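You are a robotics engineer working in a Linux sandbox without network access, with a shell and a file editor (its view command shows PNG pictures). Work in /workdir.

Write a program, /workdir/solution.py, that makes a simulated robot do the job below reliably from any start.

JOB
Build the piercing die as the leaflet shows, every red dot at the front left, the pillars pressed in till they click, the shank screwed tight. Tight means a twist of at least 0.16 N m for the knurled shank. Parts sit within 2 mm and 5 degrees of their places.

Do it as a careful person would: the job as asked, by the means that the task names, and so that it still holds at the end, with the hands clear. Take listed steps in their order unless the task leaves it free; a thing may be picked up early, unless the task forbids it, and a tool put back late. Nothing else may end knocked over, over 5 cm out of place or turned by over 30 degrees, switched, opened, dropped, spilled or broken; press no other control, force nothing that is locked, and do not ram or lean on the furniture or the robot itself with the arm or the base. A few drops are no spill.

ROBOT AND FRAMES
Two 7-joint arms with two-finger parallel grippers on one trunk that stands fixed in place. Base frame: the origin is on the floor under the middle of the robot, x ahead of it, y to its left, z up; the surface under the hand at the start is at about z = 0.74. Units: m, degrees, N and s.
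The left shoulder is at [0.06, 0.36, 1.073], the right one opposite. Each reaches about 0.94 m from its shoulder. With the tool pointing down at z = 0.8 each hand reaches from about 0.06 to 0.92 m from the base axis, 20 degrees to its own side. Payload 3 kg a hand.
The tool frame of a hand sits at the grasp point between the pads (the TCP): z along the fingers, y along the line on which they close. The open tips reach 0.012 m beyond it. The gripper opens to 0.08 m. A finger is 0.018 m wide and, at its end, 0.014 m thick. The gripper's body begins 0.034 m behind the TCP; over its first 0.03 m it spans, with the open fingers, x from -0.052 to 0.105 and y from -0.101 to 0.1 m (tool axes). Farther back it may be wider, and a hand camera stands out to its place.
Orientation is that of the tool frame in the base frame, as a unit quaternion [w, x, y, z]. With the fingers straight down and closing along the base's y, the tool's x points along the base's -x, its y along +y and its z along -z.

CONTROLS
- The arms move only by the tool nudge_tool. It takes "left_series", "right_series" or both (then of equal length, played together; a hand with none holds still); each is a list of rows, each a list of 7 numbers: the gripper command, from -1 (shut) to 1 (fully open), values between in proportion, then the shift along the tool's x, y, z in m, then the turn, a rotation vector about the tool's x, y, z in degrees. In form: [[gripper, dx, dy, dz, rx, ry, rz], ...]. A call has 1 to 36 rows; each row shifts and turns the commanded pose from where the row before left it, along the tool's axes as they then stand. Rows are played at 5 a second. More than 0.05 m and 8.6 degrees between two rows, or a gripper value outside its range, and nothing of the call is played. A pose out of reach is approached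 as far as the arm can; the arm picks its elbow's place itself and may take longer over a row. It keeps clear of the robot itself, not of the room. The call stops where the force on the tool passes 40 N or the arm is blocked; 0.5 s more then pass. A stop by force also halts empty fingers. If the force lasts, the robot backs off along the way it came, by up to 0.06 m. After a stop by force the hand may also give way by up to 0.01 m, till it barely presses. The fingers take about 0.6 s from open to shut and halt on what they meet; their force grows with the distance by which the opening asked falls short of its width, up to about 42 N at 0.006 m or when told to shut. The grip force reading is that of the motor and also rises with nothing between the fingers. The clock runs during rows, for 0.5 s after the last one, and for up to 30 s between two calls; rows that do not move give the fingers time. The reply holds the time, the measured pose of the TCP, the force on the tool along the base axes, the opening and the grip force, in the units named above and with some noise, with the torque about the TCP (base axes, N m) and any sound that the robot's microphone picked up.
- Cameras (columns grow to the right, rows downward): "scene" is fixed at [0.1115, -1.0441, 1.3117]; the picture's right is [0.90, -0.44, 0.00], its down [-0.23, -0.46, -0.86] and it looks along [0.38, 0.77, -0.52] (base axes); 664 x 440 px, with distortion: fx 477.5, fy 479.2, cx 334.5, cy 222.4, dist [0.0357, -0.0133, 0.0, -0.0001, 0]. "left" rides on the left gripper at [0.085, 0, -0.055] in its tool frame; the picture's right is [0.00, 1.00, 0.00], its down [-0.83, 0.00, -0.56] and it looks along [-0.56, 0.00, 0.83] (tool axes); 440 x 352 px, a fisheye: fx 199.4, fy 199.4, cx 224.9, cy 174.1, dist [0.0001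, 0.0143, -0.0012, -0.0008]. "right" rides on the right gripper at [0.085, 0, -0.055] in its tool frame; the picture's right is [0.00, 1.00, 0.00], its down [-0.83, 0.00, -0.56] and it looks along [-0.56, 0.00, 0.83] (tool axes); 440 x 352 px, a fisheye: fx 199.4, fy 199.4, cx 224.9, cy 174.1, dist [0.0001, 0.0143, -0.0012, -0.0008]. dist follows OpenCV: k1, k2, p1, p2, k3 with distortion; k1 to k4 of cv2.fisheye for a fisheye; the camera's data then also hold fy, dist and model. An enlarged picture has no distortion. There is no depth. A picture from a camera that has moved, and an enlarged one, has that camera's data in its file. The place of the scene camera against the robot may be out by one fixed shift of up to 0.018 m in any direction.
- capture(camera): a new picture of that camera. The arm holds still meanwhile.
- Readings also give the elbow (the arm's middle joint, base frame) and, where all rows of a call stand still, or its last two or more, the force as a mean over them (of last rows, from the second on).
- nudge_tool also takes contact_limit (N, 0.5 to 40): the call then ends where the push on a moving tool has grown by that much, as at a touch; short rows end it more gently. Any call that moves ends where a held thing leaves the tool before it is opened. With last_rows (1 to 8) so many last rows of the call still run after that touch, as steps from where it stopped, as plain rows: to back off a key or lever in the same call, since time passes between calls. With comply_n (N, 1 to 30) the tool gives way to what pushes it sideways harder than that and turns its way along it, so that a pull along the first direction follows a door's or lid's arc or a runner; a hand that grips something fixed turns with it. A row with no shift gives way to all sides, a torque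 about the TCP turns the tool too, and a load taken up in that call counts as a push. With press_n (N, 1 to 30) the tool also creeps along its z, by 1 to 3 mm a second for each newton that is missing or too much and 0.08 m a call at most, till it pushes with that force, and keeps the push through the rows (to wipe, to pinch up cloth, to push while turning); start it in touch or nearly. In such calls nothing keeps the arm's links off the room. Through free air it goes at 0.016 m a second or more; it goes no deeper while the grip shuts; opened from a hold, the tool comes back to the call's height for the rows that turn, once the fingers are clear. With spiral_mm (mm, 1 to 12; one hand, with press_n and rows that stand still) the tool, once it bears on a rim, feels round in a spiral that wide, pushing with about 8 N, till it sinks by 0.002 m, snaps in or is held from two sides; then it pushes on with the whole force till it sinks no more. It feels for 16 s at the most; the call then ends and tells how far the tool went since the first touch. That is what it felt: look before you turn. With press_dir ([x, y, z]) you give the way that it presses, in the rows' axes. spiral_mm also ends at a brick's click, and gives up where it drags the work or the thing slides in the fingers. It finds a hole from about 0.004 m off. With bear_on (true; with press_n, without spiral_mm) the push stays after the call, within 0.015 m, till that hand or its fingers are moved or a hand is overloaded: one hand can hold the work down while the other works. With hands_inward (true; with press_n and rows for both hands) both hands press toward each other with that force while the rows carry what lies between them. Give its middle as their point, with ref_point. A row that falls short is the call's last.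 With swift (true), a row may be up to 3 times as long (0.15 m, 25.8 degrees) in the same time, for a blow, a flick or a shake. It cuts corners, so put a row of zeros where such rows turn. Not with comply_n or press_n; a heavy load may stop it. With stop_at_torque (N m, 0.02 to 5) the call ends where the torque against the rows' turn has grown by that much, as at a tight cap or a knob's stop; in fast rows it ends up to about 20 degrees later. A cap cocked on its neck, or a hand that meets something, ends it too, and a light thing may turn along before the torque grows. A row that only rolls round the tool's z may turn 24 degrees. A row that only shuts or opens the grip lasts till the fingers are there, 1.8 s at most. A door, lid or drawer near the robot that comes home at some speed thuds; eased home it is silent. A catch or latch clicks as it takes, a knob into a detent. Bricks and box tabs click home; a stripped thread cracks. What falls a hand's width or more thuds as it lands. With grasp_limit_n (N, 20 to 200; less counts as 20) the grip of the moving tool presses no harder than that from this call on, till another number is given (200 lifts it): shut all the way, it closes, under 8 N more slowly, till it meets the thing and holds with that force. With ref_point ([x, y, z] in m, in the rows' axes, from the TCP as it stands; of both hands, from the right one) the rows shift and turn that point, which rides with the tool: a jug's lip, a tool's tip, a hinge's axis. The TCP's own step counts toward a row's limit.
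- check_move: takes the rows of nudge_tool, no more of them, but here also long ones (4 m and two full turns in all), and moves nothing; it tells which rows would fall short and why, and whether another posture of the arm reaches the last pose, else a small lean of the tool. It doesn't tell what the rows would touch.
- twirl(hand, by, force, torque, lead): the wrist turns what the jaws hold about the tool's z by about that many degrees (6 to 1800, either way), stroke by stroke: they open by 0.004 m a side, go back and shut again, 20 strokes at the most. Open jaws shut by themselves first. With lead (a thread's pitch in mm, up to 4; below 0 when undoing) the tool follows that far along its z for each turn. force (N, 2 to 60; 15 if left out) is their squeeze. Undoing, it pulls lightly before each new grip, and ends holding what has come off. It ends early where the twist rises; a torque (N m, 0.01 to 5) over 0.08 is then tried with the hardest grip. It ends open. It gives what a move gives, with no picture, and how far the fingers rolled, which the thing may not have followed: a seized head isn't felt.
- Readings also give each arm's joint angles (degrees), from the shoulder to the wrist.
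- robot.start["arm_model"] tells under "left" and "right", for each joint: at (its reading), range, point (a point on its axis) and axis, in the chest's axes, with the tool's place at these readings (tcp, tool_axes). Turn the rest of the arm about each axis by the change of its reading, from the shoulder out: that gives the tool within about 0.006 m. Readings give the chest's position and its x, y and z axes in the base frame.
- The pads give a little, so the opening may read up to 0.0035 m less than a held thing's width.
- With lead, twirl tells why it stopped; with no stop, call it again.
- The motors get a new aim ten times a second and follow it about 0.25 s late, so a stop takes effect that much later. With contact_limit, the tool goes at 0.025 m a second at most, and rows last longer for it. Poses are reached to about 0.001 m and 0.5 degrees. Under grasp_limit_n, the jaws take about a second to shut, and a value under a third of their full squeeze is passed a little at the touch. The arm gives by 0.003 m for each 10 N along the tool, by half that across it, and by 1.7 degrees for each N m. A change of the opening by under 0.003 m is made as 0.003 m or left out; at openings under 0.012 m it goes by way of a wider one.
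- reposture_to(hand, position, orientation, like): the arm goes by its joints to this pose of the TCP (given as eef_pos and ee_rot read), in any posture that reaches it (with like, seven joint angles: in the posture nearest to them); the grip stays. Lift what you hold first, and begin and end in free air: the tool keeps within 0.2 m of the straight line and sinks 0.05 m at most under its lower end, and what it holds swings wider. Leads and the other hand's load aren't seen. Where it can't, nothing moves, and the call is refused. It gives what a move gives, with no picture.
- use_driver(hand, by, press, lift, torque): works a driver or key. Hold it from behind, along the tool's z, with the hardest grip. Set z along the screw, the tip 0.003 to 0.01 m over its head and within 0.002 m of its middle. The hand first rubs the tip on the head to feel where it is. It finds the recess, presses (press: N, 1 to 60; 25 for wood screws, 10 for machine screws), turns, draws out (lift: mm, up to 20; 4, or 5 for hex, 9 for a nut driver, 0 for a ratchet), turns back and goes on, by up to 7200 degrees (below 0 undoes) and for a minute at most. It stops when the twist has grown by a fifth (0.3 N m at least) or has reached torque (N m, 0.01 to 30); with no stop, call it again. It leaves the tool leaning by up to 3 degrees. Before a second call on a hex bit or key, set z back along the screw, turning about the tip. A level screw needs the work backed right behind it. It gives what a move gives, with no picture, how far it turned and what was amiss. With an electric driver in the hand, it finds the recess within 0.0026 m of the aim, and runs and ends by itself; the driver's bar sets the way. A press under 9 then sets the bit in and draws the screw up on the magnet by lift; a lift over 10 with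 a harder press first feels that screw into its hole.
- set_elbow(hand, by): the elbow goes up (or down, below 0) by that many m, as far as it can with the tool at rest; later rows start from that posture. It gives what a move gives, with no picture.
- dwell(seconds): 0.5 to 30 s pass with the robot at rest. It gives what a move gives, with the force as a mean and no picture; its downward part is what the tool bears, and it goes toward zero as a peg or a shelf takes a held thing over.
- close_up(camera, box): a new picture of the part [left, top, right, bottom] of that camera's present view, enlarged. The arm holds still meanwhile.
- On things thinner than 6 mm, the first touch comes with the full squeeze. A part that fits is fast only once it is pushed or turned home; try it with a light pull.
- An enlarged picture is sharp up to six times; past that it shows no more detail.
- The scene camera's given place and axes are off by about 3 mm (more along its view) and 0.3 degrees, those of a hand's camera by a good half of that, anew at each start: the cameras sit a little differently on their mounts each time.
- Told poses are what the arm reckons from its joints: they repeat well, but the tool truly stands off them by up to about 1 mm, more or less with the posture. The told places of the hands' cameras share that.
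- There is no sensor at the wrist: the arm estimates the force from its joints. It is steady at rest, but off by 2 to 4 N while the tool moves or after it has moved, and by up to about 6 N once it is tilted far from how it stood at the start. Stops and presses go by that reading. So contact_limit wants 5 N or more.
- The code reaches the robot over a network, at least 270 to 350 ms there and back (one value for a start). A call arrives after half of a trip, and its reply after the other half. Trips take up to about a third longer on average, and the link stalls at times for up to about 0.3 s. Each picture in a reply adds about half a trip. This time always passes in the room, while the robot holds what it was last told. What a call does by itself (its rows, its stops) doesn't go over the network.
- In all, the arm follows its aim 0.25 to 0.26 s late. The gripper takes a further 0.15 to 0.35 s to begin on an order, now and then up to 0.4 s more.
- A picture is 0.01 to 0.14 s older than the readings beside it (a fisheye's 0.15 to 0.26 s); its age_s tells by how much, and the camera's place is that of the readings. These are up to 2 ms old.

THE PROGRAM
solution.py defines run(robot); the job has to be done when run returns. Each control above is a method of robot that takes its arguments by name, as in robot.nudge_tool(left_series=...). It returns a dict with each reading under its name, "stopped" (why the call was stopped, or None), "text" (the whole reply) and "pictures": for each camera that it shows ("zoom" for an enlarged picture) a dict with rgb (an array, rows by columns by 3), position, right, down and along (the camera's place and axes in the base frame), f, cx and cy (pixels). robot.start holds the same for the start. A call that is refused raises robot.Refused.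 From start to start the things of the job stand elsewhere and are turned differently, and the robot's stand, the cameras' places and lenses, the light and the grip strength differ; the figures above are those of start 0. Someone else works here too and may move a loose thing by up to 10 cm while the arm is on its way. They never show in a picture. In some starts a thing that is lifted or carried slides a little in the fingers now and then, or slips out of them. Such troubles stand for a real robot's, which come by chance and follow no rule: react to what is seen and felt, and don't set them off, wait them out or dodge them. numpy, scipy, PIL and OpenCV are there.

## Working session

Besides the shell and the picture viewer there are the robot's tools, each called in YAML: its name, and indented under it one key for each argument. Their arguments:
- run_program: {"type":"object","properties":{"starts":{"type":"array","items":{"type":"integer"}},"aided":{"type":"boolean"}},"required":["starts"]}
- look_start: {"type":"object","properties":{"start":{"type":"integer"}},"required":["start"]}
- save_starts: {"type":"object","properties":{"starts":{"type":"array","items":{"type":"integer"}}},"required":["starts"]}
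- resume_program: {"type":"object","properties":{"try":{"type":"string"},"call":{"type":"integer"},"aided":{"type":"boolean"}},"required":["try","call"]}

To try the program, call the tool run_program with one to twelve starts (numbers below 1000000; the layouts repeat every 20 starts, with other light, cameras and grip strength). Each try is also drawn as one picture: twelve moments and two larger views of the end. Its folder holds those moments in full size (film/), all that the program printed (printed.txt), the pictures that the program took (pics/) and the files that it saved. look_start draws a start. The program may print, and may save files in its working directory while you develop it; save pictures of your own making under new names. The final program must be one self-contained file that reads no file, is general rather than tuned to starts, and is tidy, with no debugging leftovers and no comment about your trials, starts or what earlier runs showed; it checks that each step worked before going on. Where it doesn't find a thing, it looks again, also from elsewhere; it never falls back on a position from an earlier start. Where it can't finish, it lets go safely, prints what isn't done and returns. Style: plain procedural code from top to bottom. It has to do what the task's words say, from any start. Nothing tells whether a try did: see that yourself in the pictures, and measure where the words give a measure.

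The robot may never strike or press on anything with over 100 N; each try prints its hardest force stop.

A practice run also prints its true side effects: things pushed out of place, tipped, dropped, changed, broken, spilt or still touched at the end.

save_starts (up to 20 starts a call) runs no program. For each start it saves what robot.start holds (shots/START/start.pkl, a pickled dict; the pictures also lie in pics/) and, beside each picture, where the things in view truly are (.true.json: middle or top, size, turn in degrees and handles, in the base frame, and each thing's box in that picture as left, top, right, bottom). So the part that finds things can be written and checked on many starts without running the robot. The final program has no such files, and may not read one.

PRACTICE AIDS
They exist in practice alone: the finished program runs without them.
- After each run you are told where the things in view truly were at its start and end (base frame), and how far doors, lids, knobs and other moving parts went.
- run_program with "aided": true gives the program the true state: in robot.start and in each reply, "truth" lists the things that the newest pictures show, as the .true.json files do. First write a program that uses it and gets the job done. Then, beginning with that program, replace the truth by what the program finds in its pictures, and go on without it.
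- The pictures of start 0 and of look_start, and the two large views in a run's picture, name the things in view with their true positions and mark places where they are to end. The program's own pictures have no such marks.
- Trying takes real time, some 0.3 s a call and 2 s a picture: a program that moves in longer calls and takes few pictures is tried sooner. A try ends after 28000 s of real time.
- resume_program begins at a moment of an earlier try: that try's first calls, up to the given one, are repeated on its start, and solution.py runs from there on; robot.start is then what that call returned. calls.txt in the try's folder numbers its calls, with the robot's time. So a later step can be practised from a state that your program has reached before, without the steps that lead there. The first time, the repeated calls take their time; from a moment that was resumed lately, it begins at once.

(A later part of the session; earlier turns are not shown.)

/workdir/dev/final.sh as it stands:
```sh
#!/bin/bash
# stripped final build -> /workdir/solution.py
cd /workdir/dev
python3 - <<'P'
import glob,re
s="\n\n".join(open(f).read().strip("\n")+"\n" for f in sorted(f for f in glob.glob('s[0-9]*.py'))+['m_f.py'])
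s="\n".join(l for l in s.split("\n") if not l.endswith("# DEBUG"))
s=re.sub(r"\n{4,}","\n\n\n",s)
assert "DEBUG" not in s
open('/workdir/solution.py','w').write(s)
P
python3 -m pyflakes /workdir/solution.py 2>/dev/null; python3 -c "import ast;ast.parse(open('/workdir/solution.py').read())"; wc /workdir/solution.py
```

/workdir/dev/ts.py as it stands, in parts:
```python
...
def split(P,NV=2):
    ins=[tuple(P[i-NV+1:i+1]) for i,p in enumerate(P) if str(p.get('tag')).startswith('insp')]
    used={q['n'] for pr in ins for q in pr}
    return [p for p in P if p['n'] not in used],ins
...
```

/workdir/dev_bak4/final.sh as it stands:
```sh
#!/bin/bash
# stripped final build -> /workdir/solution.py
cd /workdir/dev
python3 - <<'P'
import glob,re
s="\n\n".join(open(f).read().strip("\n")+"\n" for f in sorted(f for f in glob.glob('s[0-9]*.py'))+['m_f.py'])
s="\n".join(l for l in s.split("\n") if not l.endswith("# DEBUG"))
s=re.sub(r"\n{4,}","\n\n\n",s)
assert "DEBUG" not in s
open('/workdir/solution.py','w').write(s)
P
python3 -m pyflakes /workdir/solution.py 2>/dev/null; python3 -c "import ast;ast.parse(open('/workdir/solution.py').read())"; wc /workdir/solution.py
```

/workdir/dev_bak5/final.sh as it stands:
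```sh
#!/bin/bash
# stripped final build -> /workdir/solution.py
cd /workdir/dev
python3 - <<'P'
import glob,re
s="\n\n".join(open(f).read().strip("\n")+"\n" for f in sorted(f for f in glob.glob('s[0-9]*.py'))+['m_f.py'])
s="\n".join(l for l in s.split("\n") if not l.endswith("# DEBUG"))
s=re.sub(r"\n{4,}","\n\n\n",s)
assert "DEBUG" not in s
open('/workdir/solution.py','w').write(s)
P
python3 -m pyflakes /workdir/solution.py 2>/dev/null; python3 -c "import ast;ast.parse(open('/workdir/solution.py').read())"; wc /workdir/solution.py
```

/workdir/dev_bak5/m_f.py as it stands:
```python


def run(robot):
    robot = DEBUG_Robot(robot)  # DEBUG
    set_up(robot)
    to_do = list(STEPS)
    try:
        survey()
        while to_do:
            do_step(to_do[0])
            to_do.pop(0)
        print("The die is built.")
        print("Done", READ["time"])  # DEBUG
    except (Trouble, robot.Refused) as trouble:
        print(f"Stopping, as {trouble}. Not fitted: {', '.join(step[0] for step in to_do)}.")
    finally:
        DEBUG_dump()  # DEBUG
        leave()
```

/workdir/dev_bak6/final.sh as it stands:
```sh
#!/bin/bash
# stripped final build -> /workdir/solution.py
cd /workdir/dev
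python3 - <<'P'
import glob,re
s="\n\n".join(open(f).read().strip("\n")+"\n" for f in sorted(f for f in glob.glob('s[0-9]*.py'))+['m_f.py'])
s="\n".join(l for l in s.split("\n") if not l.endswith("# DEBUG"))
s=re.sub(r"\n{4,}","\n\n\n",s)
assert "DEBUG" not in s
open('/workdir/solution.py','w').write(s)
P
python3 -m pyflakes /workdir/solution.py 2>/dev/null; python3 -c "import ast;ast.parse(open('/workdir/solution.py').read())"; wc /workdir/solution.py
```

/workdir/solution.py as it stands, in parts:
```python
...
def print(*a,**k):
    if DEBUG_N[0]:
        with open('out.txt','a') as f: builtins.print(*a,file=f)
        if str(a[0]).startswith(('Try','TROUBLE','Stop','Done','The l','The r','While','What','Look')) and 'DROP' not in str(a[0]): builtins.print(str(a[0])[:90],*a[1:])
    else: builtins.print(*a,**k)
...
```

```bash
cd /workdir/dev && cat m_f.py && cat s6.py
```

```text
def run(robot):
    """Build the die, or as much of it as can be built, and leave the hands clear."""
    robot = DEBUG_Robot(robot)  # DEBUG
    set_up(robot)
    to_do = list(STEPS)
    try:
        survey()
        while to_do:
            do_step(to_do[0])
            to_do.pop(0)
        print("The die is built.")
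        print("Done", READ["time"])  # DEBUG
    except (Trouble, robot.Refused) as trouble:
        print(f"Stopping, as {trouble}. Not fitted: {', '.join(step[0] for step in to_do)}.")
    finally:
        DEBUG_dump()  # DEBUG
        leave()
# ---------------------------------------------------------------- keeping clear

def skin_of(solids, spacing):
    """Points spread over the solids' faces."""
    points = []
    for x, y, low, high, a, b in solids:
        spans = ((x - a, x + a), (y - (b or a), y + (b or a)), (low, high))
        grid = np.stack(np.meshgrid(*[np.linspace(*span, int(np.ptp(span) / spacing) + 2) for span in spans]), -1)
        outer = np.ones(grid.shape[:3], bool)
        outer[1:-1, 1:-1, 1:-1] = False
        grid = grid[outer]
        if not b:
            away = grid[:, :2] - [x, y]
            grid[:, :2] = [x, y] + away * a / np.maximum(norm(away, axis=1, keepdims=True), a)
        points.append(grid)
    return np.vstack(points)


PARKS = {hand: tool_pose([0.36, 0.6 * side, 1.1]) for hand, side in SIDE.items()}
TALLEST_LOOSE = 60 * MM
BODY_SKIN = np.vstack([skin_of(hand_solids(0)[6:11], 11 * MM), skin_of(hand_solids(0)[11:], 25 * MM)])
FINGER_SKIN = skin_of(hand_solids(0)[[1, 3, 5]], 5 * MM)


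def hand_skin(gap):
    finger = FINGER_SKIN + [0, gap / 2, 0]
    return np.vstack([finger, finger * [1, -1, 1], BODY_SKIN])


def clearance(points, skip=(), enough=30 * MM):
    """How far the points stay from all known things, each taken with the room under it."""
    nearest = enough
    for thing in THINGS:
        if thing["state"] == "held" or any(thing is other for other in skip):
            continue
        upright = thing["pose"][2, 2] > 0.99
        reach = 1.2 * thing["radius"] + nearest + (0 if upright else thing["height"])
        near = points[(np.abs(points[:, :2] - thing["pose"][:2, 3]) < reach).all(1)]
        if len(near):
            solids = thing["solids"] - [0, 0, upright, 0, 0, 0]
            nearest = min(nearest, distance_to(solids, apply(inv(thing["pose"]), near)).min())
    return nearest


def room_for(hand, pose, floor=TABLE):
    """The clearance of the hand and of what it holds, a level floor included."""
    arm = ARM[hand]
    points = hand_skin(arm["gap"])
    if arm["held"]:
        points = np.vstack([points, apply(arm["grip"], skin_of(arm["held"]["solids"], 8 * MM))])
    points = apply(pose, points)
    return min(clearance(points), points[:, 2].min() - floor)


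def polar(hand, pose):
    """A tool pose as distance and heading from the shoulder, height, lean and the wrist's turn."""
    away, angle = pose[:3, 3] - ARM[hand]["points"][0], heading(hand, pose)
    facing = turn("z", -angle) @ pose
    lean = np.cross(UP, -facing[:3, 2])
    lean *= np.arccos(np.clip(-facing[2, 2], -1, 1)) / max(norm(lean), 1e-9)
    middle = -45 * SIDE[hand]
    spin = middle + wrap(yaw_of(twist(np.r_[0, 0, 0, -lean]) @ facing) - middle)
    return np.array([np.hypot(*away[:2]), angle, pose[2, 3], *lean[:2], spin])


def from_polar(hand, values):
    distance, angle, z, lean_x, lean_y, spin = values
    return (shift(*ARM[hand]["points"][0][:2], z) @ turn("z", angle) @ twist([distance, 0, 0, lean_x, lean_y, 0])
            @ tool_pose([0, 0, 0], spin))


def travel(hand, goal, again=True):
    """Go round the shoulder to the goal, over the things on the bench; with a load slowly and low."""
    start, loaded = ARM[hand]["aim"], bool(ARM[hand]["held"])
    first, last = polar(hand, start), polar(hand, goal)
    change = np.abs(last - first)
    count = int(max(np.hypot(change[0], np.radians(change[1]) * max(first[0], last[0])) / 0.018,
                    (change[1] + change[5] + np.degrees(np.hypot(*change[3:5]))) / 6)) + 1
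    ways = first + np.linspace(0, 1, count + 1)[:, None] * (last - first)
    ways[:, 2] = min(first[2], last[2]) if loaded else ways[:, 2]
    wanted = np.clip(min(room_for(hand, start), room_for(hand, goal)) - 0.5 * MM, 8 * MM, 14 * MM)
    floor = TABLE if loaded else TABLE + TALLEST_LOOSE
    for values in ways[1:-1]:
        while values[2] < 1.25 and room_for(hand, from_polar(hand, values), floor) < wanted:
            values[2] += 0.008
    ways[[0, -1], 2] = first[2], last[2]
    ways[:, 2] = maximum_filter1d(ways[:, 2], 5)
    path = [from_polar(hand, values) for values in ways[::1 if loaded else 2]] + [from_polar(hand, ways[-1]), goal]
    path = [pose for before, pose in zip([start] + path, path) if np.abs(pose - before).max() > 1e-6] or [goal]
    stopped = move(hand, *path, step=0.02 if loaded else 0.045)
    if stopped == SHORT:
        reached = np.argmin([norm((pose - ARM[hand]["aim"])[:3, 3]) for pose in path])
        move(hand, *([start] + path)[reached:reached // 2:-1] or [start], step=0.02)
        move(hand, lifted(ARM[hand]["aim"], max(PARKS[hand][2, 3] - ARM[hand]["aim"][2, 3], 0)), step=0.02)
        if ARM[hand]["aim"][2, 3] > 0.98:
            reposture(hand, PARKS[hand])
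            if again:
                return travel(hand, goal, False)
    if stopped:
        ARM[hand]["failed"].append(goal)
        raise Trouble(f"the {hand} hand was stopped on its way: {stopped}")


def is_askew(hand):
    """Whether the arm has drifted far from its usual posture."""
    usual = posture(hand, ARM[hand]["aim"])
    return usual is None or np.abs(joints_of(hand) - usual).max() > 30


def reposture(hand, pose):
    """Go by the joints to a pose high in free air, into the arm's usual posture there."""
    usual = posture(hand, pose)
    x, y, z, w = Rotation.from_matrix(pose[:3, :3]).as_quat().tolist()
    try:
        if usual is not None:
            take_in(hand, ROBOT.reposture_to(hand=hand, position=pose[:3, 3].tolist(), orientation=[w, x, y, z],
                                             like=usual.round(1).tolist()), 1)
        print("  reposture", hand, usual is not None and usual.round(), joints_of(hand).round(), DEBUG_six(inv(pose) @ measured(hand)), READ["time"], READ["stopped"])  # DEBUG
    except ROBOT.Refused as refusal:
        print(f"The {hand} arm keeps its posture: {refusal}")


def park(hand):
    if np.abs(ARM[hand]["aim"] - PARKS[hand]).max() > 0.02:
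        travel(hand, PARKS[hand])
        if is_askew(hand):
            reposture(hand, PARKS[hand])
```

```bash
cd /workdir/dev && rm -rf ../dev_bak7 && cp -r /workdir/dev /workdir/dev_bak7 && ./final.sh && cd .. && python3 - <<'P'
import ast,re,builtins,collections
src=open('solution.py').read()
print('max col',max(len(l) for l in src.split('\n')),'lines',src.count('\n'))
print('DEBUG' in src, 'truth' in src, re.findall(r'open\(|pickle|imwrite|np\.load|np\.save',src))
t=ast.parse(src)
defs=set()
for n in t.body:
    if isinstance(n,(ast.FunctionDef,ast.ClassDef)): defs.add(n.name)
    elif isinstance(n,ast.Assign):
        for x in n.targets:
            for y in ast.walk(x):
                if isinstance(y,ast.Name): defs.add(y.id)
    elif isinstance(n,(ast.Import,ast.ImportFrom)):
        for a in n.names: defs.add((a.asname or a.name).split('.')[0])
loads=collections.Counter(n.id for n in ast.walk(t) if isinstance(n,ast.Name) and isinstance(n.ctx,ast.Load))
print('unused top',[d for d in defs if not loads[d]])
# locals
for f in ast.walk(t):
    if isinstance(f,ast.FunctionDef):
        st={n.id for n in ast.walk(f) if isinstance(n,ast.Name) and isinstance(n.ctx,ast.Store)}
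        args={a.arg for g in ast.walk(f) if isinstance(g,(ast.FunctionDef,ast.Lambda)) for a in g.args.args+g.args.kwonlyargs+([g.args.vararg] if g.args.vararg else [])+([g.args.kwarg] if g.args.kwarg else [])}
        ld={n.id for n in ast.walk(f) if isinstance(n,ast.Name) and isinstance(n.ctx,ast.Load)}
        inner={g.name for g in ast.walk(f) if isinstance(g,ast.FunctionDef)}
        exc={g.name for g in ast.walk(f) if isinstance(g,ast.ExceptHandler) and g.name}
        gl={x for g in ast.walk(f) if isinstance(g,ast.Global) for x in g.names}
        un=[s for s in (st|args)-ld-gl if s!='_']
        if un: print('unused in',f.name,un)
        if f in t.body:
            ud=[l for l in ld-st-args-defs-inner-exc if not hasattr(builtins,l)]
            if ud: print('undefined in',f.name,ud)
print([l for l in src.split('\n') if '#' in l and not l.startswith('# ----')])
P
cp solution.py final_050.py; free -g; nproc
```

```text
  2366  14781 113895 /workdir/solution.py
max col 120 lines 2366
False False []
unused top ['run']
['READ = {}      # the newest readings', 'ARM = {}       # for each hand: commanded pose, finger command, camera mount, held thing', 'THINGS = []    # everything that is known to stand on the bench', 'LOST = []      # things that are no longer where they were last seen', '# An edge point is a row of place and direction. A solid is a row of x, y, bottom, top, half length and', '# half width; a half width of 0 makes it a cylinder.', 'IN_RACK = {"dowel": 49 * MM, "pillar": 136 * MM, "shank": 70 * MM}    # how high their tops stand at first', 'CAMERA = shift(0.085, 0, -0.055) @ turn("y", -34.2) @ turn("z", 90)    # a hand camera in its tool\'s frame', '# By how much each colour is bluer than the bench, at least and at most.', '# For each part: how far down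 from its top the fingers may take it, and how far above its seat they may let go.', '# Ways to touch something with the shut fingers: their pitch, and how far their middle is from the touching point.', "# For each step of the leaflet: the part, its seat's x, y and z on the lower shoe, and the height at which it enters."]
               total        used        free      shared  buff/cache   available
Mem:               3           0           3           0           0           3
Swap:              0           0           0
2
```

run_program:
  starts: [800,801,802,803,804,805,806,807,808,809]

```text
start 800: the program ran to its end; ended at 2259 s after 1000 calls; force stops 1, the hardest at 43 N; side effects: none; picture: runs/050_start800/film.png
truly, at the start (base frame, m): dowel middle [0.565, 0.013, 0.775], turned -90.0 degrees; stop collar middle [0.423, 0.256, 0.755], turned 135.0 degrees; pillar spring middle [0.63, -0.478, 0.756], turned -127.0 degrees; dowel middle [0.565, -0.033, 0.775], turned -90.0 degrees; stop collar middle [0.392, -0.059, 0.755], turned 1.0 degrees; pillar spring middle [0.43, -0.678, 0.756], turned 24.0 degrees; small die button middle [0.387, -0.338, 0.753], turned -46.0 degrees; small punch middle [0.598, -0.693, 0.768], turned -162.0 degrees; medium die button middle [0.342, -0.349, 0.753], turned 123.0 degrees; medium punch middle [0.518, -0.39, 0.768], turned 0.0 degrees; large die button middle [0.321, -0.561, 0.753], turned -2.0 degrees; large punch middle [0.322, -0.263, 0.768], turned -40.0 degrees; die block middle [0.376, -0.146, 0.748], turned -164.0 degrees; stripper plate middle [0.377, 0.057, 0.744], turned 139.0 degrees; punch plate middle [0.385, -0.495, 0.745], turned -85.0 degrees; upper die shoe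 middle [0.462, -0.488, 0.756], turned -90.0 degrees
truly, at the end (base frame, m): dowel middle [0.536, -0.286, 0.766], turned -14.0 degrees; stop collar middle [0.525, -0.163, 0.779], turned 105.0 degrees; pillar spring middle [0.525, -0.164, 0.818], turned -80.0 degrees; dowel middle [0.51, -0.196, 0.766], turned -104.0 degrees; stop collar middle [0.525, -0.316, 0.779], turned -45.0 degrees; pillar spring middle [0.524, -0.315, 0.818], turned 70.0 degrees; small die button middle [0.524, -0.216, 0.777], turned -75.0 degrees; medium punch middle [0.525, -0.24, 0.825], turned 0.0 degrees; large punch middle [0.525, -0.265, 0.825], turned -28.0 degrees; die block middle [0.524, -0.24, 0.772], turned -90.0 degrees; stripper plate middle [0.525, -0.24, 0.798], turned -90.0 degrees; punch plate middle [0.525, -0.24, 0.839], turned -90.0 degrees; upper die shoe middle [0.525, -0.24, 0.86], turned -90.0 degrees; guide pillar middle [0.525, -0.164, 0.811], turned -105.0 degrees; guide pillar middle [0.525, -0.316, 0.811], turned -135.0 degrees; knurled shank middle [0.525, -0.24, 0.892], turned 85.0 degrees
Trying again, as the shank is not in its place.
The die is built.

start 801: the program ran to its end; ended at 1594 s after 751 calls; force stops 0; side effects: none; picture: runs/050_start801/film.png
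truly, at the start (base frame, m): dowel middle [0.615, 0.063, 0.775], turned -90.0 degrees; stop collar middle [0.7, -0.015, 0.755], turned -149.0 degrees; pillar spring middle [0.702, -0.68, 0.756], turned 122.0 degrees; dowel middle [0.615, 0.017, 0.775], turned -90.0 degrees; stop collar middle [0.612, 0.343, 0.755], turned 58.0 degrees; pillar spring middle [0.791, -0.474, 0.756], turned 80.0 degrees; small die button middle [0.473, -0.171, 0.753], turned 93.0 degrees; small punch middle [0.681, -0.062, 0.768], turned -172.0 degrees; medium die button middle [0.369, -0.497, 0.753], turned 87.0 degrees; medium punch middle [0.676, -0.155, 0.768], turned -177.0 degrees; large die button middle [0.45, -0.215, 0.753], turned -49.0 degrees; large punch middle [0.367, -0.446, 0.768], turned 114.0 degrees; die block middle [0.546, 0.038, 0.748], turned 93.0 degrees; stripper plate middle [0.415, -0.034, 0.744], turned -98.0 degrees; punch plate middle [0.425, -0.463, 0.745], turned -92.0 degrees; upper die shoe middle [0.51, -0.426, 0.756], turned -98.0 degrees
truly, at the end (base frame, m): dowel middle [0.586, -0.236, 0.766], turned -16.0 degrees; stop collar middle [0.576, -0.114, 0.779], turned -165.0 degrees; pillar spring middle [0.575, -0.114, 0.818], turned -177.0 degrees; dowel middle [0.561, -0.146, 0.766], turned -88.0 degrees; stop collar middle [0.575, -0.266, 0.779], turned -10.0 degrees; pillar spring middle [0.575, -0.266, 0.818], turned 64.0 degrees; small die button middle [0.575, -0.166, 0.777], turned 78.0 degrees; small punch middle [0.576, -0.166, 0.825], turned -128.0 degrees; medium punch middle [0.575, -0.19, 0.825], turned 106.0 degrees; large die button middle [0.575, -0.214, 0.777], turned 25.0 degrees; large punch middle [0.575, -0.215, 0.825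], turned -139.0 degrees; die block middle [0.576, -0.189, 0.772], turned -90.0 degrees; stripper plate middle [0.575, -0.19, 0.798], turned -90.0 degrees; punch plate middle [0.575, -0.19, 0.839], turned -90.0 degrees; upper die shoe middle [0.575, -0.19, 0.86], turned -90.0 degrees; guide pillar middle [0.575, -0.266, 0.811], turned -120.0 degrees
Trying again, as the collar is not where it was.
Trying again, as the upper shoe slipped out of the right hand.
The die is built.

start 802: the program ran to its end; ended at 1438 s after 723 calls; force stops 0; side effects: none; picture: runs/050_start802/film.png
truly, at the start (base frame, m): dowel middle [0.615, 0.063, 0.775], turned -90.0 degrees; stop collar middle [0.499, -0.028, 0.755], turned 47.0 degrees; pillar spring middle [0.485, -0.665, 0.756], turned -176.0 degrees; dowel middle [0.615, 0.017, 0.775], turned -90.0 degrees; stop collar middle [0.555, -0.026, 0.755], turned 80.0 degrees; pillar spring middle [0.748, -0.453, 0.756], turned -142.0 degrees; small die button middle [0.722, -0.195, 0.753], turned 33.0 degrees; small punch middle [0.432, -0.23, 0.768], turned 118.0 degrees; medium die button middle [0.384, -0.177, 0.753], turned -134.0 degrees; medium punch middle [0.476, -0.25, 0.768], turned -76.0 degrees; large die button middle [0.427, 0.037, 0.753], turned 87.0 degrees; large punch middle [0.68, -0.247, 0.768], turned -153.0 degrees; die block middle [0.733, 0.096, 0.748], turned 151.0 degrees; stripper plate middle [0.518, 0.313, 0.744], turned 85.0 degrees; punch plate middle [0.402, -0.492, 0.745], turned -63.0 degrees; upper die shoe middle [0.528, -0.434, 0.756], turned -83.0 degrees
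truly, at the end (base frame, m): dowel middle [0.586, -0.236, 0.766], turned -15.0 degrees; stop collar middle [0.575, -0.114, 0.779], turned 74.0 degrees; pillar spring middle [0.575, -0.115, 0.818], turned -116.0 degrees; dowel middle [0.56, -0.146, 0.766], turned -93.0 degrees; stop collar middle [0.575, -0.266, 0.779], turned 33.0 degrees; pillar spring middle [0.574, -0.266, 0.818], turned -143.0 degrees; small die button middle [0.576, -0.166, 0.777], turned 33.0 degrees; small punch middle [0.575, -0.166, 0.826], turned 147.0 degrees; medium die button middle [0.575, -0.19, 0.777], turned -165.0 degrees; medium punch middle [0.575, -0.19, 0.826], turned -6.0 degrees; large die button middle [0.575, -0.215, 0.777], turned 134.0 degrees; large punch middle [0.575, -0.215, 0.826], turned 146.0 degrees; die block middle [0.575, -0.19, 0.772], turned -90.0 degrees; stripper plate middle [0.575, -0.19, 0.798], turned -90.0 degrees; punch plate middle [0.575, -0.19, 0.839], turned -90.0 degrees; upper die shoe middle [0.575, -0.19, 0.86], turned -90.0 degrees
The die is built.

start 803: the program ran to its end; ended at 1533 s after 737 calls; force stops 0; side effects: none; picture: runs/050_start803/film.png
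truly, at the start (base frame, m): dowel middle [0.665, -0.037, 0.775], turned -90.0 degrees; stop collar middle [0.546, 0.102, 0.755], turned 42.0 degrees; pillar spring middle [0.468, -0.465, 0.756], turned -61.0 degrees; dowel middle [0.665, -0.083, 0.775], turned -90.0 degrees; stop collar middle [0.712, 0.141, 0.755], turned -79.0 degrees; pillar spring middle [0.504, -0.399, 0.756], turned 58.0 degrees; small die button middle [0.411, -0.03, 0.753], turned -68.0 degrees; small punch middle [0.456, -0.374, 0.768], turned -13.0 degrees; medium die button middle [0.444, -0.233, 0.753], turned 52.0 degrees; medium punch middle [0.545, -0.645, 0.768], turned 128.0 degrees; large die button middle [0.469, -0.076, 0.753], turned 165.0 degrees; large punch middle [0.75, -0.391, 0.768], turned 26.0 degrees; die block middle [0.542, -0.023, 0.748], turned -111.0 degrees; stripper plate middle [0.546, 0.212, 0.744], turned -176.0 degrees; punch plate middle [0.681, -0.816, 0.745], turned 156.0 degrees; upper die shoe middle [0.798, -0.63, 0.756], turned 71.0 degrees
truly, at the end (base frame, m): dowel middle [0.637, -0.336, 0.766], turned -32.0 degrees; stop collar middle [0.625, -0.214, 0.779], turned 12.0 degrees; pillar spring middle [0.625, -0.366, 0.818], turned -31.0 degrees; dowel middle [0.61, -0.246, 0.766], turned -107.0 degrees; stop collar middle [0.625, -0.365, 0.779], turned -104.0 degrees; pillar spring middle [0.626, -0.215, 0.818], turned 74.0 degrees; small die button middle [0.625, -0.266, 0.777], turned -97.0 degrees; small punch middle [0.626, -0.266, 0.825], turned 32.0 degrees; medium die button middle [0.625, -0.29, 0.777], turned 130.0 degrees; large die button middle [0.625, -0.315, 0.777], turned -135.0 degrees; large punch middle [0.625, -0.315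, 0.825], turned -80.0 degrees; die block middle [0.626, -0.29, 0.772], turned -90.0 degrees; stripper plate middle [0.625, -0.29, 0.798], turned -90.0 degrees; punch plate middle [0.625, -0.29, 0.839], turned -90.0 degrees; upper die shoe middle [0.625, -0.29, 0.86], turned -90.0 degrees; guide pillar middle [0.625, -0.214, 0.811], turned -120.0 degrees
The die is built.

start 804: the program ran to its end; ended at 1451 s after 703 calls; force stops 0; side effects: none; picture: runs/050_start804/film.png
truly, at the start (base frame, m): dowel middle [0.665, 0.113, 0.775], turned -90.0 degrees; stop collar middle [0.742, -0.089, 0.755], turned -105.0 degrees; pillar spring middle [0.63, -0.569, 0.756], turned 177.0 degrees; dowel middle [0.665, 0.067, 0.775], turned -90.0 degrees; stop collar middle [0.72, 0.279, 0.755], turned 29.0 degrees; pillar spring middle [0.636, -0.635, 0.756], turned 170.0 degrees; small die button middle [0.469, -0.107, 0.753], turned -35.0 degrees; small punch middle [0.61, -0.393, 0.768], turned 86.0 degrees; medium die button middle [0.76, -0.377, 0.753], turned 66.0 degrees; medium punch middle [0.652, -0.297, 0.768], turned 133.0 degrees; large die button middle [0.722, -0.295, 0.753], turned 86.0 degrees; large punch middle [0.737, -0.018, 0.768], turned 92.0 degrees; die block middle [0.483, 0.001, 0.748], turned -105.0 degrees; stripper plate middle [0.528, 0.198, 0.744], turned -84.0 degrees; punch plate middle [0.491, -0.299, 0.745], turned -83.0 degrees; upper die shoe middle [0.449, -0.552, 0.756], turned 98.0 degrees
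truly, at the end (base frame, m): dowel middle [0.636, -0.186, 0.766], turned -15.0 degrees; stop collar middle [0.625, -0.064, 0.779], turned -120.0 degrees; pillar spring middle [0.624, -0.216, 0.818], turned 180.0 degrees; dowel middle [0.61, -0.096, 0.766], turned -90.0 degrees; stop collar middle [0.625, -0.216, 0.779], turned -16.0 degrees; pillar spring middle [0.624, -0.064, 0.818], turned -132.0 degrees; small die button middle [0.625, -0.116, 0.777], turned -36.0 degrees; small punch middle [0.625, -0.116, 0.825], turned 130.0 degrees; medium die button middle [0.625, -0.14, 0.777], turned 156.0 degrees; medium punch middle [0.625, -0.14, 0.825], turned 134.0 degrees; large die button middle [0.625, -0.165, 0.777], turned 146.0 degrees; large punch middle [0.625, -0.165, 0.825], turned -175.0 degrees; die block middle [0.625, -0.141, 0.772], turned -90.0 degrees; stripper plate middle [0.625, -0.14, 0.798], turned -90.0 degrees; punch plate middle [0.625, -0.14, 0.839], turned -90.0 degrees; upper die shoe middle [0.625, -0.14, 0.86], turned -90.0 degrees
The die is built.

start 805: the program ran to its end; ended at 1706 s after 789 calls; force stops 0; side effects: none; picture: runs/050_start805/film.png
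truly, at the start (base frame, m): dowel middle [0.715, 0.013, 0.775], turned -90.0 degrees; stop collar middle [0.538, 0.076, 0.755], turned 103.0 degrees; pillar spring middle [0.683, -0.744, 0.756], turned -40.0 degrees; dowel middle [0.715, -0.033, 0.775], turned -90.0 degrees; stop collar middle [0.621, -0.086, 0.755], turned -176.0 degrees; pillar spring middle [0.532, -0.735, 0.756], turned 15.0 degrees; small die button middle [0.762, -0.377, 0.753], turned 158.0 degrees; small punch middle [0.79, -0.587, 0.768], turned -7.0 degrees; medium die button middle [0.477, -0.282, 0.753], turned 78.0 degrees; medium punch middle [0.579, -0.643, 0.768], turned -135.0 degrees; large die button middle [0.763, -0.259, 0.753], turned -18.0 degrees; large punch middle [0.488, -0.656, 0.768], turned 156.0 degrees; die block middle [0.504, 0.205, 0.748], turned -63.0 degrees; stripper plate middle [0.512, -0.096, 0.744], turned -80.0 degrees; punch plate middle [0.526, -0.479, 0.745], turned 96.0 degrees; upper die shoe middle [0.626, -0.515, 0.756], turned -97.0 degrees
truly, at the end (base frame, m): dowel middle [0.66, -0.196, 0.766], turned -15.0 degrees; stop collar middle [0.675, -0.164, 0.779], turned 73.0 degrees; pillar spring middle [0.675, -0.164, 0.818], turned 4.0 degrees; dowel middle [0.686, -0.286, 0.766], turned -119.0 degrees; stop collar middle [0.675, -0.316, 0.779], turned 113.0 degrees; pillar spring middle [0.675, -0.316, 0.818], turned 75.0 degrees; small die button middle [0.676, -0.216, 0.777], turned 174.0 degrees; small punch middle [0.675, -0.216, 0.826], turned 53.0 degrees; medium die button middle [0.676, -0.24, 0.777], turned 153.0 degrees; large die button middle [0.675, -0.265, 0.777], turned 57.0 degrees; die block middle [0.676, -0.24,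 0.772], turned -90.0 degrees; stripper plate middle [0.675, -0.24, 0.798], turned -90.0 degrees; punch plate middle [0.675, -0.24, 0.839], turned -90.0 degrees; upper die shoe middle [0.675, -0.24, 0.86], turned -90.0 degrees; guide pillar middle [0.675, -0.316, 0.811], turned -121.0 degrees; guide pillar middle [0.675, -0.164, 0.811], turned -120.0 degrees
Trying again, as the dowel slipped out of the right hand.
Trying again, as the die block is not where it was.
The die is built.

start 806: the program ran to its end; ended at 1493 s after 737 calls; force stops 0; side effects: none; picture: runs/050_start806/film.png
truly, at the start (base frame, m): dowel middle [0.565, -0.037, 0.775], turned -90.0 degrees; stop collar middle [0.426, -0.267, 0.755], turned 137.0 degrees; pillar spring middle [0.36, -0.346, 0.756], turned 151.0 degrees; dowel middle [0.565, -0.083, 0.775], turned -90.0 degrees; stop collar middle [0.652, 0.136, 0.755], turned 143.0 degrees; pillar spring middle [0.644, -0.72, 0.756], turned -135.0 degrees; small die button middle [0.314, -0.255, 0.753], turned -104.0 degrees; small punch middle [0.512, -0.675, 0.768], turned 32.0 degrees; medium die button middle [0.612, -0.508, 0.753], turned -85.0 degrees; medium punch middle [0.629, -0.783, 0.768], turned 102.0 degrees; large die button middle [0.342, -0.033, 0.753], turned 130.0 degrees; large punch middle [0.354, -0.747, 0.768], turned 29.0 degrees; die block middle [0.451, -0.095, 0.748], turned -16.0 degrees; stripper plate middle [0.399, 0.066, 0.744], turned 154.0 degrees; punch plate middle [0.377, -0.604, 0.745], turned 86.0 degrees; upper die shoe middle [0.474, -0.541, 0.756], turned -99.0 degrees
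truly, at the end (base frame, m): dowel middle [0.536, -0.336, 0.766], turned -30.0 degrees; stop collar middle [0.525, -0.214, 0.779], turned 128.0 degrees; pillar spring middle [0.525, -0.365, 0.818], turned 151.0 degrees; dowel middle [0.51, -0.246, 0.766], turned -105.0 degrees; stop collar middle [0.525, -0.366, 0.779], turned 66.0 degrees; pillar spring middle [0.525, -0.214, 0.818], turned -46.0 degrees; small die button middle [0.525, -0.266, 0.777], turned -45.0 degrees; small punch middle [0.525, -0.266, 0.825], turned 96.0 degrees; medium die button middle [0.525, -0.29, 0.777], turned 13.0 degrees; medium punch middle [0.525, -0.29, 0.825], turned -139.0 degrees; large die button middle [0.525, -0.315, 0.777], turned 174.0 degrees; die block middle [0.525, -0.29, 0.772], turned -90.0 degrees; stripper plate middle [0.526, -0.29, 0.798], turned -90.0 degrees; punch plate middle [0.525, -0.29, 0.839], turned -90.0 degrees; upper die shoe middle [0.525, -0.29, 0.86], turned -90.0 degrees; guide pillar middle [0.525, -0.214, 0.811], turned -120.0 degrees
The die is built.

start 807: the program ran to its end; ended at 1574 s after 744 calls; force stops 0; side effects: none; picture: runs/050_start807/film.png
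truly, at the start (base frame, m): dowel middle [0.715, 0.063, 0.775], turned -90.0 degrees; stop collar middle [0.553, 0.112, 0.755], turned -37.0 degrees; pillar spring middle [0.502, -0.214, 0.756], turned 81.0 degrees; dowel middle [0.715, 0.017, 0.775], turned -90.0 degrees; stop collar middle [0.847, 0.22, 0.755], turned -66.0 degrees; pillar spring middle [0.498, -0.585, 0.756], turned -145.0 degrees; small die button middle [0.79, -0.092, 0.753], turned -92.0 degrees; small punch middle [0.808, -0.171, 0.768], turned -153.0 degrees; medium die button middle [0.763, -0.237, 0.753], turned 163.0 degrees; medium punch middle [0.568, -0.75, 0.768], turned -21.0 degrees; large die button middle [0.643, -0.025, 0.753], turned -26.0 degrees; large punch middle [0.674, -0.451, 0.768], turned -13.0 degrees; die block middle [0.565, 0.22, 0.748], turned -32.0 degrees; stripper plate middle [0.513, -0.04, 0.744], turned -135.0 degrees; punch plate middle [0.523, -0.406, 0.745], turned -91.0 degrees; upper die shoe middle [0.606, -0.435, 0.756], turned -87.0 degrees
truly, at the end (base frame, m): dowel middle [0.687, -0.236, 0.766], turned -120.0 degrees; stop collar middle [0.675, -0.114, 0.779], turned -68.0 degrees; pillar spring middle [0.675, -0.266, 0.818], turned 68.0 degrees; dowel middle [0.661, -0.146, 0.766], turned -106.0 degrees; stop collar middle [0.676, -0.266, 0.779], turned -96.0 degrees; pillar spring middle [0.675, -0.113, 0.818], turned -100.0 degrees; small die button middle [0.676, -0.166, 0.777], turned -62.0 degrees; small punch middle [0.676, -0.166, 0.826], turned -137.0 degrees; medium die button middle [0.676, -0.19, 0.777], turned -121.0 degrees; medium punch middle [0.676, -0.19, 0.826], turned 101.0 degrees; large die button middle [0.676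, -0.215, 0.777], turned 34.0 degrees; large punch middle [0.676, -0.215, 0.826], turned 79.0 degrees; die block middle [0.676, -0.19, 0.772], turned -90.0 degrees; stripper plate middle [0.675, -0.19, 0.798], turned -90.0 degrees; punch plate middle [0.676, -0.19, 0.839], turned -90.0 degrees; upper die shoe middle [0.676, -0.19, 0.86], turned -89.0 degrees
Trying again, as the spring is not where it was.
The die is built.

start 808: the program ran to its end; ended at 1645 s after 745 calls; force stops 0; side effects: none; picture: runs/050_start808/film.png
truly, at the start (base frame, m): dowel middle [0.515, 0.163, 0.775], turned -90.0 degrees; stop collar middle [0.612, 0.122, 0.755], turned 162.0 degrees; pillar spring middle [0.263, -0.394, 0.756], turned 2.0 degrees; dowel middle [0.515, 0.117, 0.775], turned -90.0 degrees; stop collar middle [0.447, 0.099, 0.755], turned -19.0 degrees; pillar spring middle [0.503, -0.542, 0.756], turned 93.0 degrees; small die button middle [0.367, 0.032, 0.753], turned 121.0 degrees; small punch middle [0.271, -0.342, 0.768], turned -2.0 degrees; medium die button middle [0.365, -0.528, 0.753], turned 129.0 degrees; medium punch middle [0.57, -0.052, 0.768], turned 34.0 degrees; large die button middle [0.613, -0.272, 0.753], turned 176.0 degrees; large punch middle [0.264, -0.506, 0.768], turned 174.0 degrees; die block middle [0.313, -0.099, 0.748], turned -91.0 degrees; stripper plate middle [0.66, 0.311, 0.744], turned 97.0 degrees; punch plate middle [0.32, -0.34, 0.745], turned -90.0 degrees; upper die shoe middle [0.44, -0.328, 0.756], turned -94.0 degrees
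truly, at the end (base frame, m): dowel middle [0.486, -0.136, 0.766], turned 61.0 degrees; stop collar middle [0.475, -0.166, 0.779], turned 177.0 degrees; pillar spring middle [0.475, -0.167, 0.818], turned 91.0 degrees; dowel middle [0.46, -0.046, 0.766], turned -90.0 degrees; stop collar middle [0.475, -0.014, 0.779], turned -19.0 degrees; pillar spring middle [0.474, -0.013, 0.818], turned -161.0 degrees; small die button middle [0.475, -0.066, 0.777], turned 105.0 degrees; small punch middle [0.475, -0.066, 0.826], turned 139.0 degrees; medium punch middle [0.475, -0.09, 0.826], turned -42.0 degrees; large die button middle [0.475, -0.115, 0.777], turned -105.0 degrees; large punch middle [0.475, -0.115, 0.826], turned -81.0 degrees; die block middle [0.475, -0.09, 0.772], turned -90.0 degrees; stripper plate middle [0.475, -0.09, 0.798], turned -90.0 degrees; punch plate middle [0.475, -0.09, 0.839], turned -90.0 degrees; upper die shoe middle [0.475, -0.09, 0.86], turned -90.0 degrees; guide pillar middle [0.475, -0.166, 0.811], turned -119.0 degrees
The die is built.

start 809: the program ran to its end; ended at 1468 s after 716 calls; force stops 0; side effects: none; picture: runs/050_start809/film.png
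truly, at the start (base frame, m): dowel middle [0.515, 0.013, 0.775], turned -90.0 degrees; stop collar middle [0.637, 0.189, 0.755], turned 39.0 degrees; pillar spring middle [0.509, -0.743, 0.756], turned 174.0 degrees; dowel middle [0.515, -0.033, 0.775], turned -90.0 degrees; stop collar middle [0.366, -0.208, 0.755], turned 99.0 degrees; pillar spring middle [0.328, -0.683, 0.756], turned 107.0 degrees; small die button middle [0.364, -0.076, 0.753], turned 168.0 degrees; small punch middle [0.564, -0.227, 0.768], turned 59.0 degrees; medium die button middle [0.294, -0.261, 0.753], turned 31.0 degrees; medium punch middle [0.59, -0.455, 0.768], turned -39.0 degrees; large die button middle [0.56, -0.377, 0.753], turned -73.0 degrees; large punch middle [0.371, -0.322, 0.768], turned 75.0 degrees; die block middle [0.333, 0.03, 0.748], turned 110.0 degrees; stripper plate middle [0.357, 0.246, 0.744], turned 103.0 degrees; punch plate middle [0.312, -0.495, 0.745], turned -101.0 degrees; upper die shoe middle [0.407, -0.484, 0.756], turned -92.0 degrees
truly, at the end (base frame, m): dowel middle [0.486, -0.286, 0.766], turned -17.0 degrees; stop collar middle [0.475, -0.164, 0.779], turned 9.0 degrees; pillar spring middle [0.474, -0.165, 0.818], turned -110.0 degrees; dowel middle [0.46, -0.196, 0.766], turned -108.0 degrees; stop collar middle [0.475, -0.316, 0.779], turned 69.0 degrees; pillar spring middle [0.474, -0.316, 0.818], turned 153.0 degrees; small die button middle [0.475, -0.216, 0.777], turned 137.0 degrees; small punch middle [0.475, -0.216, 0.825], turned -77.0 degrees; medium punch middle [0.475, -0.24, 0.825], turned 66.0 degrees; large die button middle [0.475, -0.265, 0.777], turned 107.0 degrees; large punch middle [0.475, -0.265, 0.825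], turned 0.0 degrees; die block middle [0.475, -0.24, 0.772], turned -90.0 degrees; stripper plate middle [0.475, -0.24, 0.798], turned -90.0 degrees; punch plate middle [0.475, -0.24, 0.839], turned -90.0 degrees; upper die shoe middle [0.475, -0.24, 0.86], turned -90.0 degrees; guide pillar middle [0.475, -0.164, 0.811], turned -105.0 degrees
The die is built.
```

View /workdir/runs/050_start800/film.png

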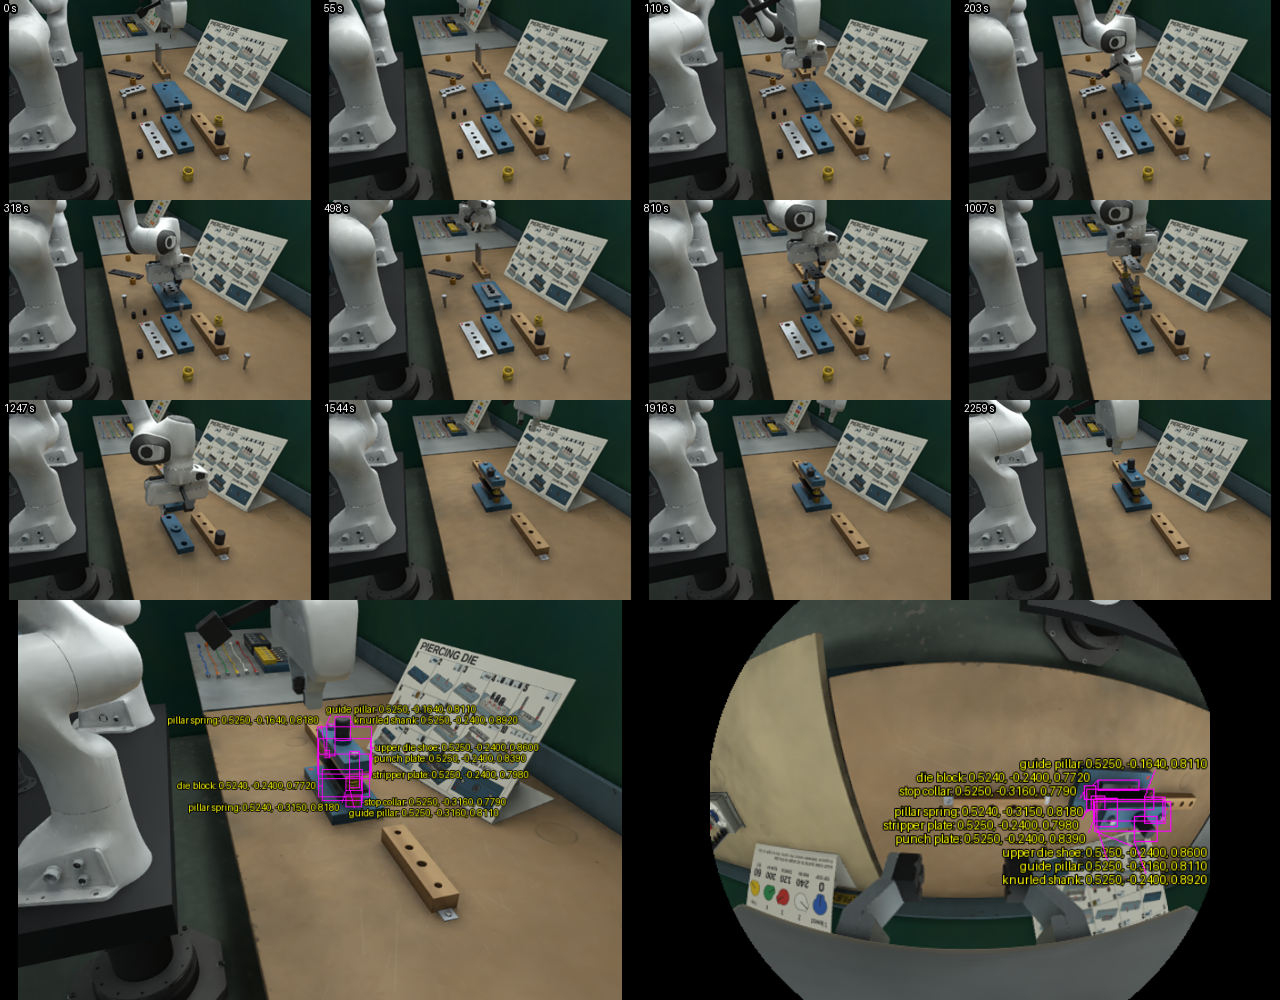

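```bash
cd /workdir/runs/050_start800; ls; ls film; cat printed.txt; tail -n 330 calls.txt | cut -c1-170 | awk 'NR%1==0' | grep -n -i "twirl\|stop\|click\|thud\|press" | head -80
```

```text
calls.txt
film
film.png
pics
printed.txt
solution.py
00_0s.png
01_55s.png
02_110s.png
03_203s.png
04_318s.png
05_498s.png
06_810s.png
07_1007s.png
08_1247s.png
09_1544s.png
10_1916s.png
11_2259s.png
Trying again, as the shank is not in its place.
The die is built.
35:705 1360.5 s twirl
323:993 2203.9 s twirl
324:994 2243.6 s twirl
```

```bash
cd /workdir/dev; cat s8c.py
```

```text
# ---------------------------------------------------------------- the job

# For each step of the leaflet: the part, its seat's x, y and z on the lower shoe, and the height at which it enters.
STEPS = ([("dowel", x, y, 12, 24) for x, y, _ in DOWEL_HOLES] + [("die block", 0, 0, 24, 40)]
         + [(size + " button", x, 0, 24, 40) for size, x in zip(SIZES, ROW)]
         + [("pillar", x, 0, 6, 24) for x in (-76, 76)] + [("collar", x, 0, 24, 136) for x in (-76, 76)]
         + [("stripper plate", 0, 0, 54, 136)] + [("spring", x, 0, 62, 136) for x in (-76, 76)]
         + [("punch plate", 0, 0, 94, 136)] + [(size + " punch", x, 0, 58, 104) for size, x in zip(SIZES, ROW)]
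         + [("upper shoe", 0, 0, 104, 136), ("shank", 0, 0, 125.5, 137)])


def rise_for(step):
    return (step[4] - step[3] + 25) * MM


def plan_step(step, things):
    plans = [plan_for(thing, [seat_of(step)], rise_for(step)) for thing in things]
    return min(filter(None, plans), key=lambda plan: plan["cost"], default=None)


def free_spots(thing, on_its_side=False):
    """A few poses on the bench that have room round them and are handy for the arms that will have to go there."""
    x, y = known("lower shoe")[0]["pose"][:2, 3]
    carrier = next((hand for hand in SIDE if ARM[hand]["held"] is thing), nearer_hand(thing["pose"][1, 3]))
    skin, spots, chosen = skin_of(thing["solids"], 12 * MM), [], []
    hand_points = apply(side_grips(thing)[0][1], BODY_SKIN[::3]) if on_its_side else skin[:0]
    for place in [(x + dx, y + dy) for dx in np.arange(-0.19, 0.12, 0.02) for dy in np.arange(-0.51, 0.52, 0.03)]:
        hand = nearer_hand(place[1])
        away = {hand: norm(place - ARM[hand]["points"][0][:2]) for hand in SIDE}
        awkward = abs(away[hand] - 0.5) + 5 * max(0, away[carrier] - 0.64, away[nearer_hand(y)] - 0.64)
        if on_its_side:
            middle = heading(hand, shift(*place)) - 45 * SIDE[hand]
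            poses = [lying(thing["kind"], *place, middle + yaw) for yaw in (-75, 75)]
        else:
            poses = [standing(*place, yaw) for yaw in ((0,) if thing["round"] else (-90, 0))]
        for pose in poses:
            points = apply(pose, skin)
            room = min(clearance(points, [thing], 0.07), 0.015 + clearance(apply(pose, hand_points), [thing], 0.07))
            edge = from_the_edge(points)
            if room > 0.025 and edge > 0 and norm(place - thing.get("stood", thing["pose"])[:2, 3]) > 0.04:
                spots.append((awkward - 4 * room - 2 * min(edge, 0.1) + 0.1 * abs(place[1] - y), pose))
    for _, pose in sorted(spots, key=lambda entry: entry[0]):
        if len(chosen) < 6 and all(np.abs(pose - old).max() > 0.06 for old in chosen):
            chosen.append(pose)
    return chosen


def plan_aside(thing):
    """A way to move the thing to a free spot, or None."""
    return plan_for(thing, free_spots(thing), 0.05)


def neighbours_of(thing):
    """The few loose things that are near enough to hinder a hand at this one, nearest first."""
    back = inv(thing["pose"])
    gaps = [(distance_to(thing["solids"], apply(back @ other["pose"], skin_of(other["solids"], 0.02))).min(), other)
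            for other in THINGS if other["state"] == "loose" and other is not thing]
    return [other for gap, other in sorted(gaps, key=lambda entry: entry[0]) if gap < 0.13][:4]


def plan_room(step):
    """A way to move aside what hinders the step's part, or else that part itself."""
    for thing in known(step[0], "loose"):
        near = neighbours_of(thing)
        for away in [[]] + [[other] for other in near] + [near[:count] for count in range(2, len(near) + 1)]:
            for other in away:
                other["state"] = "held"
            helps = plan_aside(thing) if not away else plan_step(step, [thing]) or plan_aside(thing)
            for other in away:
                other["state"] = "loose"
            plan = helps and (plan_aside(away[-1]) if away else helps)
            if plan:
                return plan
    return None


def in_the_way(step):
    """The loose parts of other steps that lie where this one's part is to go."""
    points = apply(seat_of(step), skin_of(SHAPES[step[0]]["solids"], 6 * MM))
    return [thing for thing in THINGS if thing["state"] == "loose" and thing["kind"] != step[0]
            and clearance(points, [other for other in THINGS if other is not thing]) < 5 * MM]


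def back_off():
    """Raise the empty hands from whatever they were doing."""
    for hand, arm in ARM.items():
        if not arm["held"]:
            if arm["aim"][2, 3] < 1.0:
                if arm["gap"] < READ[hand + "_width"] + 4 * MM and READ[hand + "_width"] > 4 * MM:
                    set_gap(hand, READ[hand + "_width"] + 10 * MM)
                move(hand, lifted(arm["aim"], 1.02 - arm["aim"][2, 3]), step=0.02)
            arm["gap"] = 0.08


def is_crosswise(hand):
    """Whether the held part's axis lies across the fingers."""
    return ARM[hand]["held"]["round"] and ARM[hand]["grip"][2, 2] > -0.66


def put_aside(hand):
    """Put the held part on a free spot; a plate that is held on its edge leaning, so that it comes to lie flat."""
    thing = ARM[hand]["held"]
    lean = shift(z=thing["width"] / 4) @ turn("x", -30) if thing["edgewise"] else np.eye(4)
    way = way_from_grip(hand, [spot @ lean for spot in free_spots(thing, is_crosswise(hand))], 0.05)
    if not way:
        raise Trouble(f"there is no room to put the {thing['kind']} down")
    set_down(hand, way[0])


def drop_gently(hand):
    """Lower the held part till it touches what is under it, and let go."""
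    arm = ARM[hand]
    height = corners_of(arm["held"])[:, 2].min() - TABLE
    move(hand, lifted(arm["aim"], -height), step=0.005, contact_limit=7)
    arm["held"]["state"] = "loose"
    let_go(hand)


def is_home(thing, seat):
    """Whether a part that only has to rest in its seat does so."""
    off = inv(seat) @ thing["pose"]
    return (thing["kind"] not in ("pillar", "shank") and norm(off[:3, 3]) < 2 * MM and tilt_of(off) < 3
            and (thing["round"] or abs(yaw_of(off)) < 3))


def go_on_with(step):
    """Do the next thing that the step needs. Returns whether the step is done."""
    for hand, arm in ARM.items():
        if arm["held"]:
            park(OTHER[hand])
            if is_crosswise(hand) or arm["held"]["overturned"]:
                if arm["held"]["edgewise"] or not hand_over(hand):
                    put_aside(hand)
                return False
            is_due = arm["held"]["kind"] == step[0] and arm["misses"] < 2
            way = is_due and way_from_grip(hand, [seat_of(step)], rise_for(step))
            if way:
                put(hand, step, *way)
            else:
                put_aside(hand)
            return bool(way)
    things = known(step[0], "loose")
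    for thing in LOST:
        if not thing.get("sought") or (thing["kind"] == step[0] and not things):
            DEBUG_state("search")  # DEBUG
            search(thing)
            return False
    for thing in things:
        if is_home(thing, seat_of(step)):
            thing.update(state="fitted", pose=seat_of(step))
            return True
    hindrances = in_the_way(step)
    plan = plan_aside(hindrances[0]) if hindrances else plan_step(step, things) or plan_room(step)
    if plan:
        take(plan)
        return False
    for thing in hindrances[:1] or things:
        plan = plan_drag(thing)
        if plan:
            drag(thing, *plan)
            return False
        plan = next(filter(None, map(plan_aside, neighbours_of(thing))), None)
        if plan:
            take(plan)
            return False
    for thing in hindrances[:1] or things:
        thing.pop("stood", None)
        lose(thing)
    raise Trouble(f"there is no way to grip the {step[0]}")


def do_step(step):
    """Go on with a step till it is done, trying again after a trouble. Raises if it can't be done."""
    DEBUG_state(STEPS.index(step))  # DEBUG
    troubles = 0
    for _ in range(60):
        try:
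            DEBUG_step[0] = STEPS.index(step)  # DEBUG
            if troubles < 7 and go_on_with(step):
                return
            if any(thing.get("sought") and thing["kind"] == step[0] for thing in LOST) and not known(step[0], "loose"):
                troubles += 4
        except (Trouble, ROBOT.Refused) as trouble:
            troubles += 1
            print(f"Trying again, as {trouble}.")
            print("   at", READ["time"], "pic", len(DEBUG_LOG), [DEBUG_six(t["pose"]) for t in LOST])  # DEBUG
            back_off()
    raise Trouble(f"the {step[0]} could not be brought to its place")


def leave():
    """Put down what a hand still holds and take both hands away from the work."""
    for hand, arm in ARM.items():
        for action in (put_aside, drop_gently):
            try:
                if arm["held"]:
                    action(hand)
            except (Trouble, ROBOT.Refused) as trouble:
                print(f"While letting go: {trouble}.")
    back_off()
    for hand in SIDE:
        try:
            park(hand)
        except (Trouble, ROBOT.Refused) as trouble:
            print(f"While withdrawing: {trouble}.")
```

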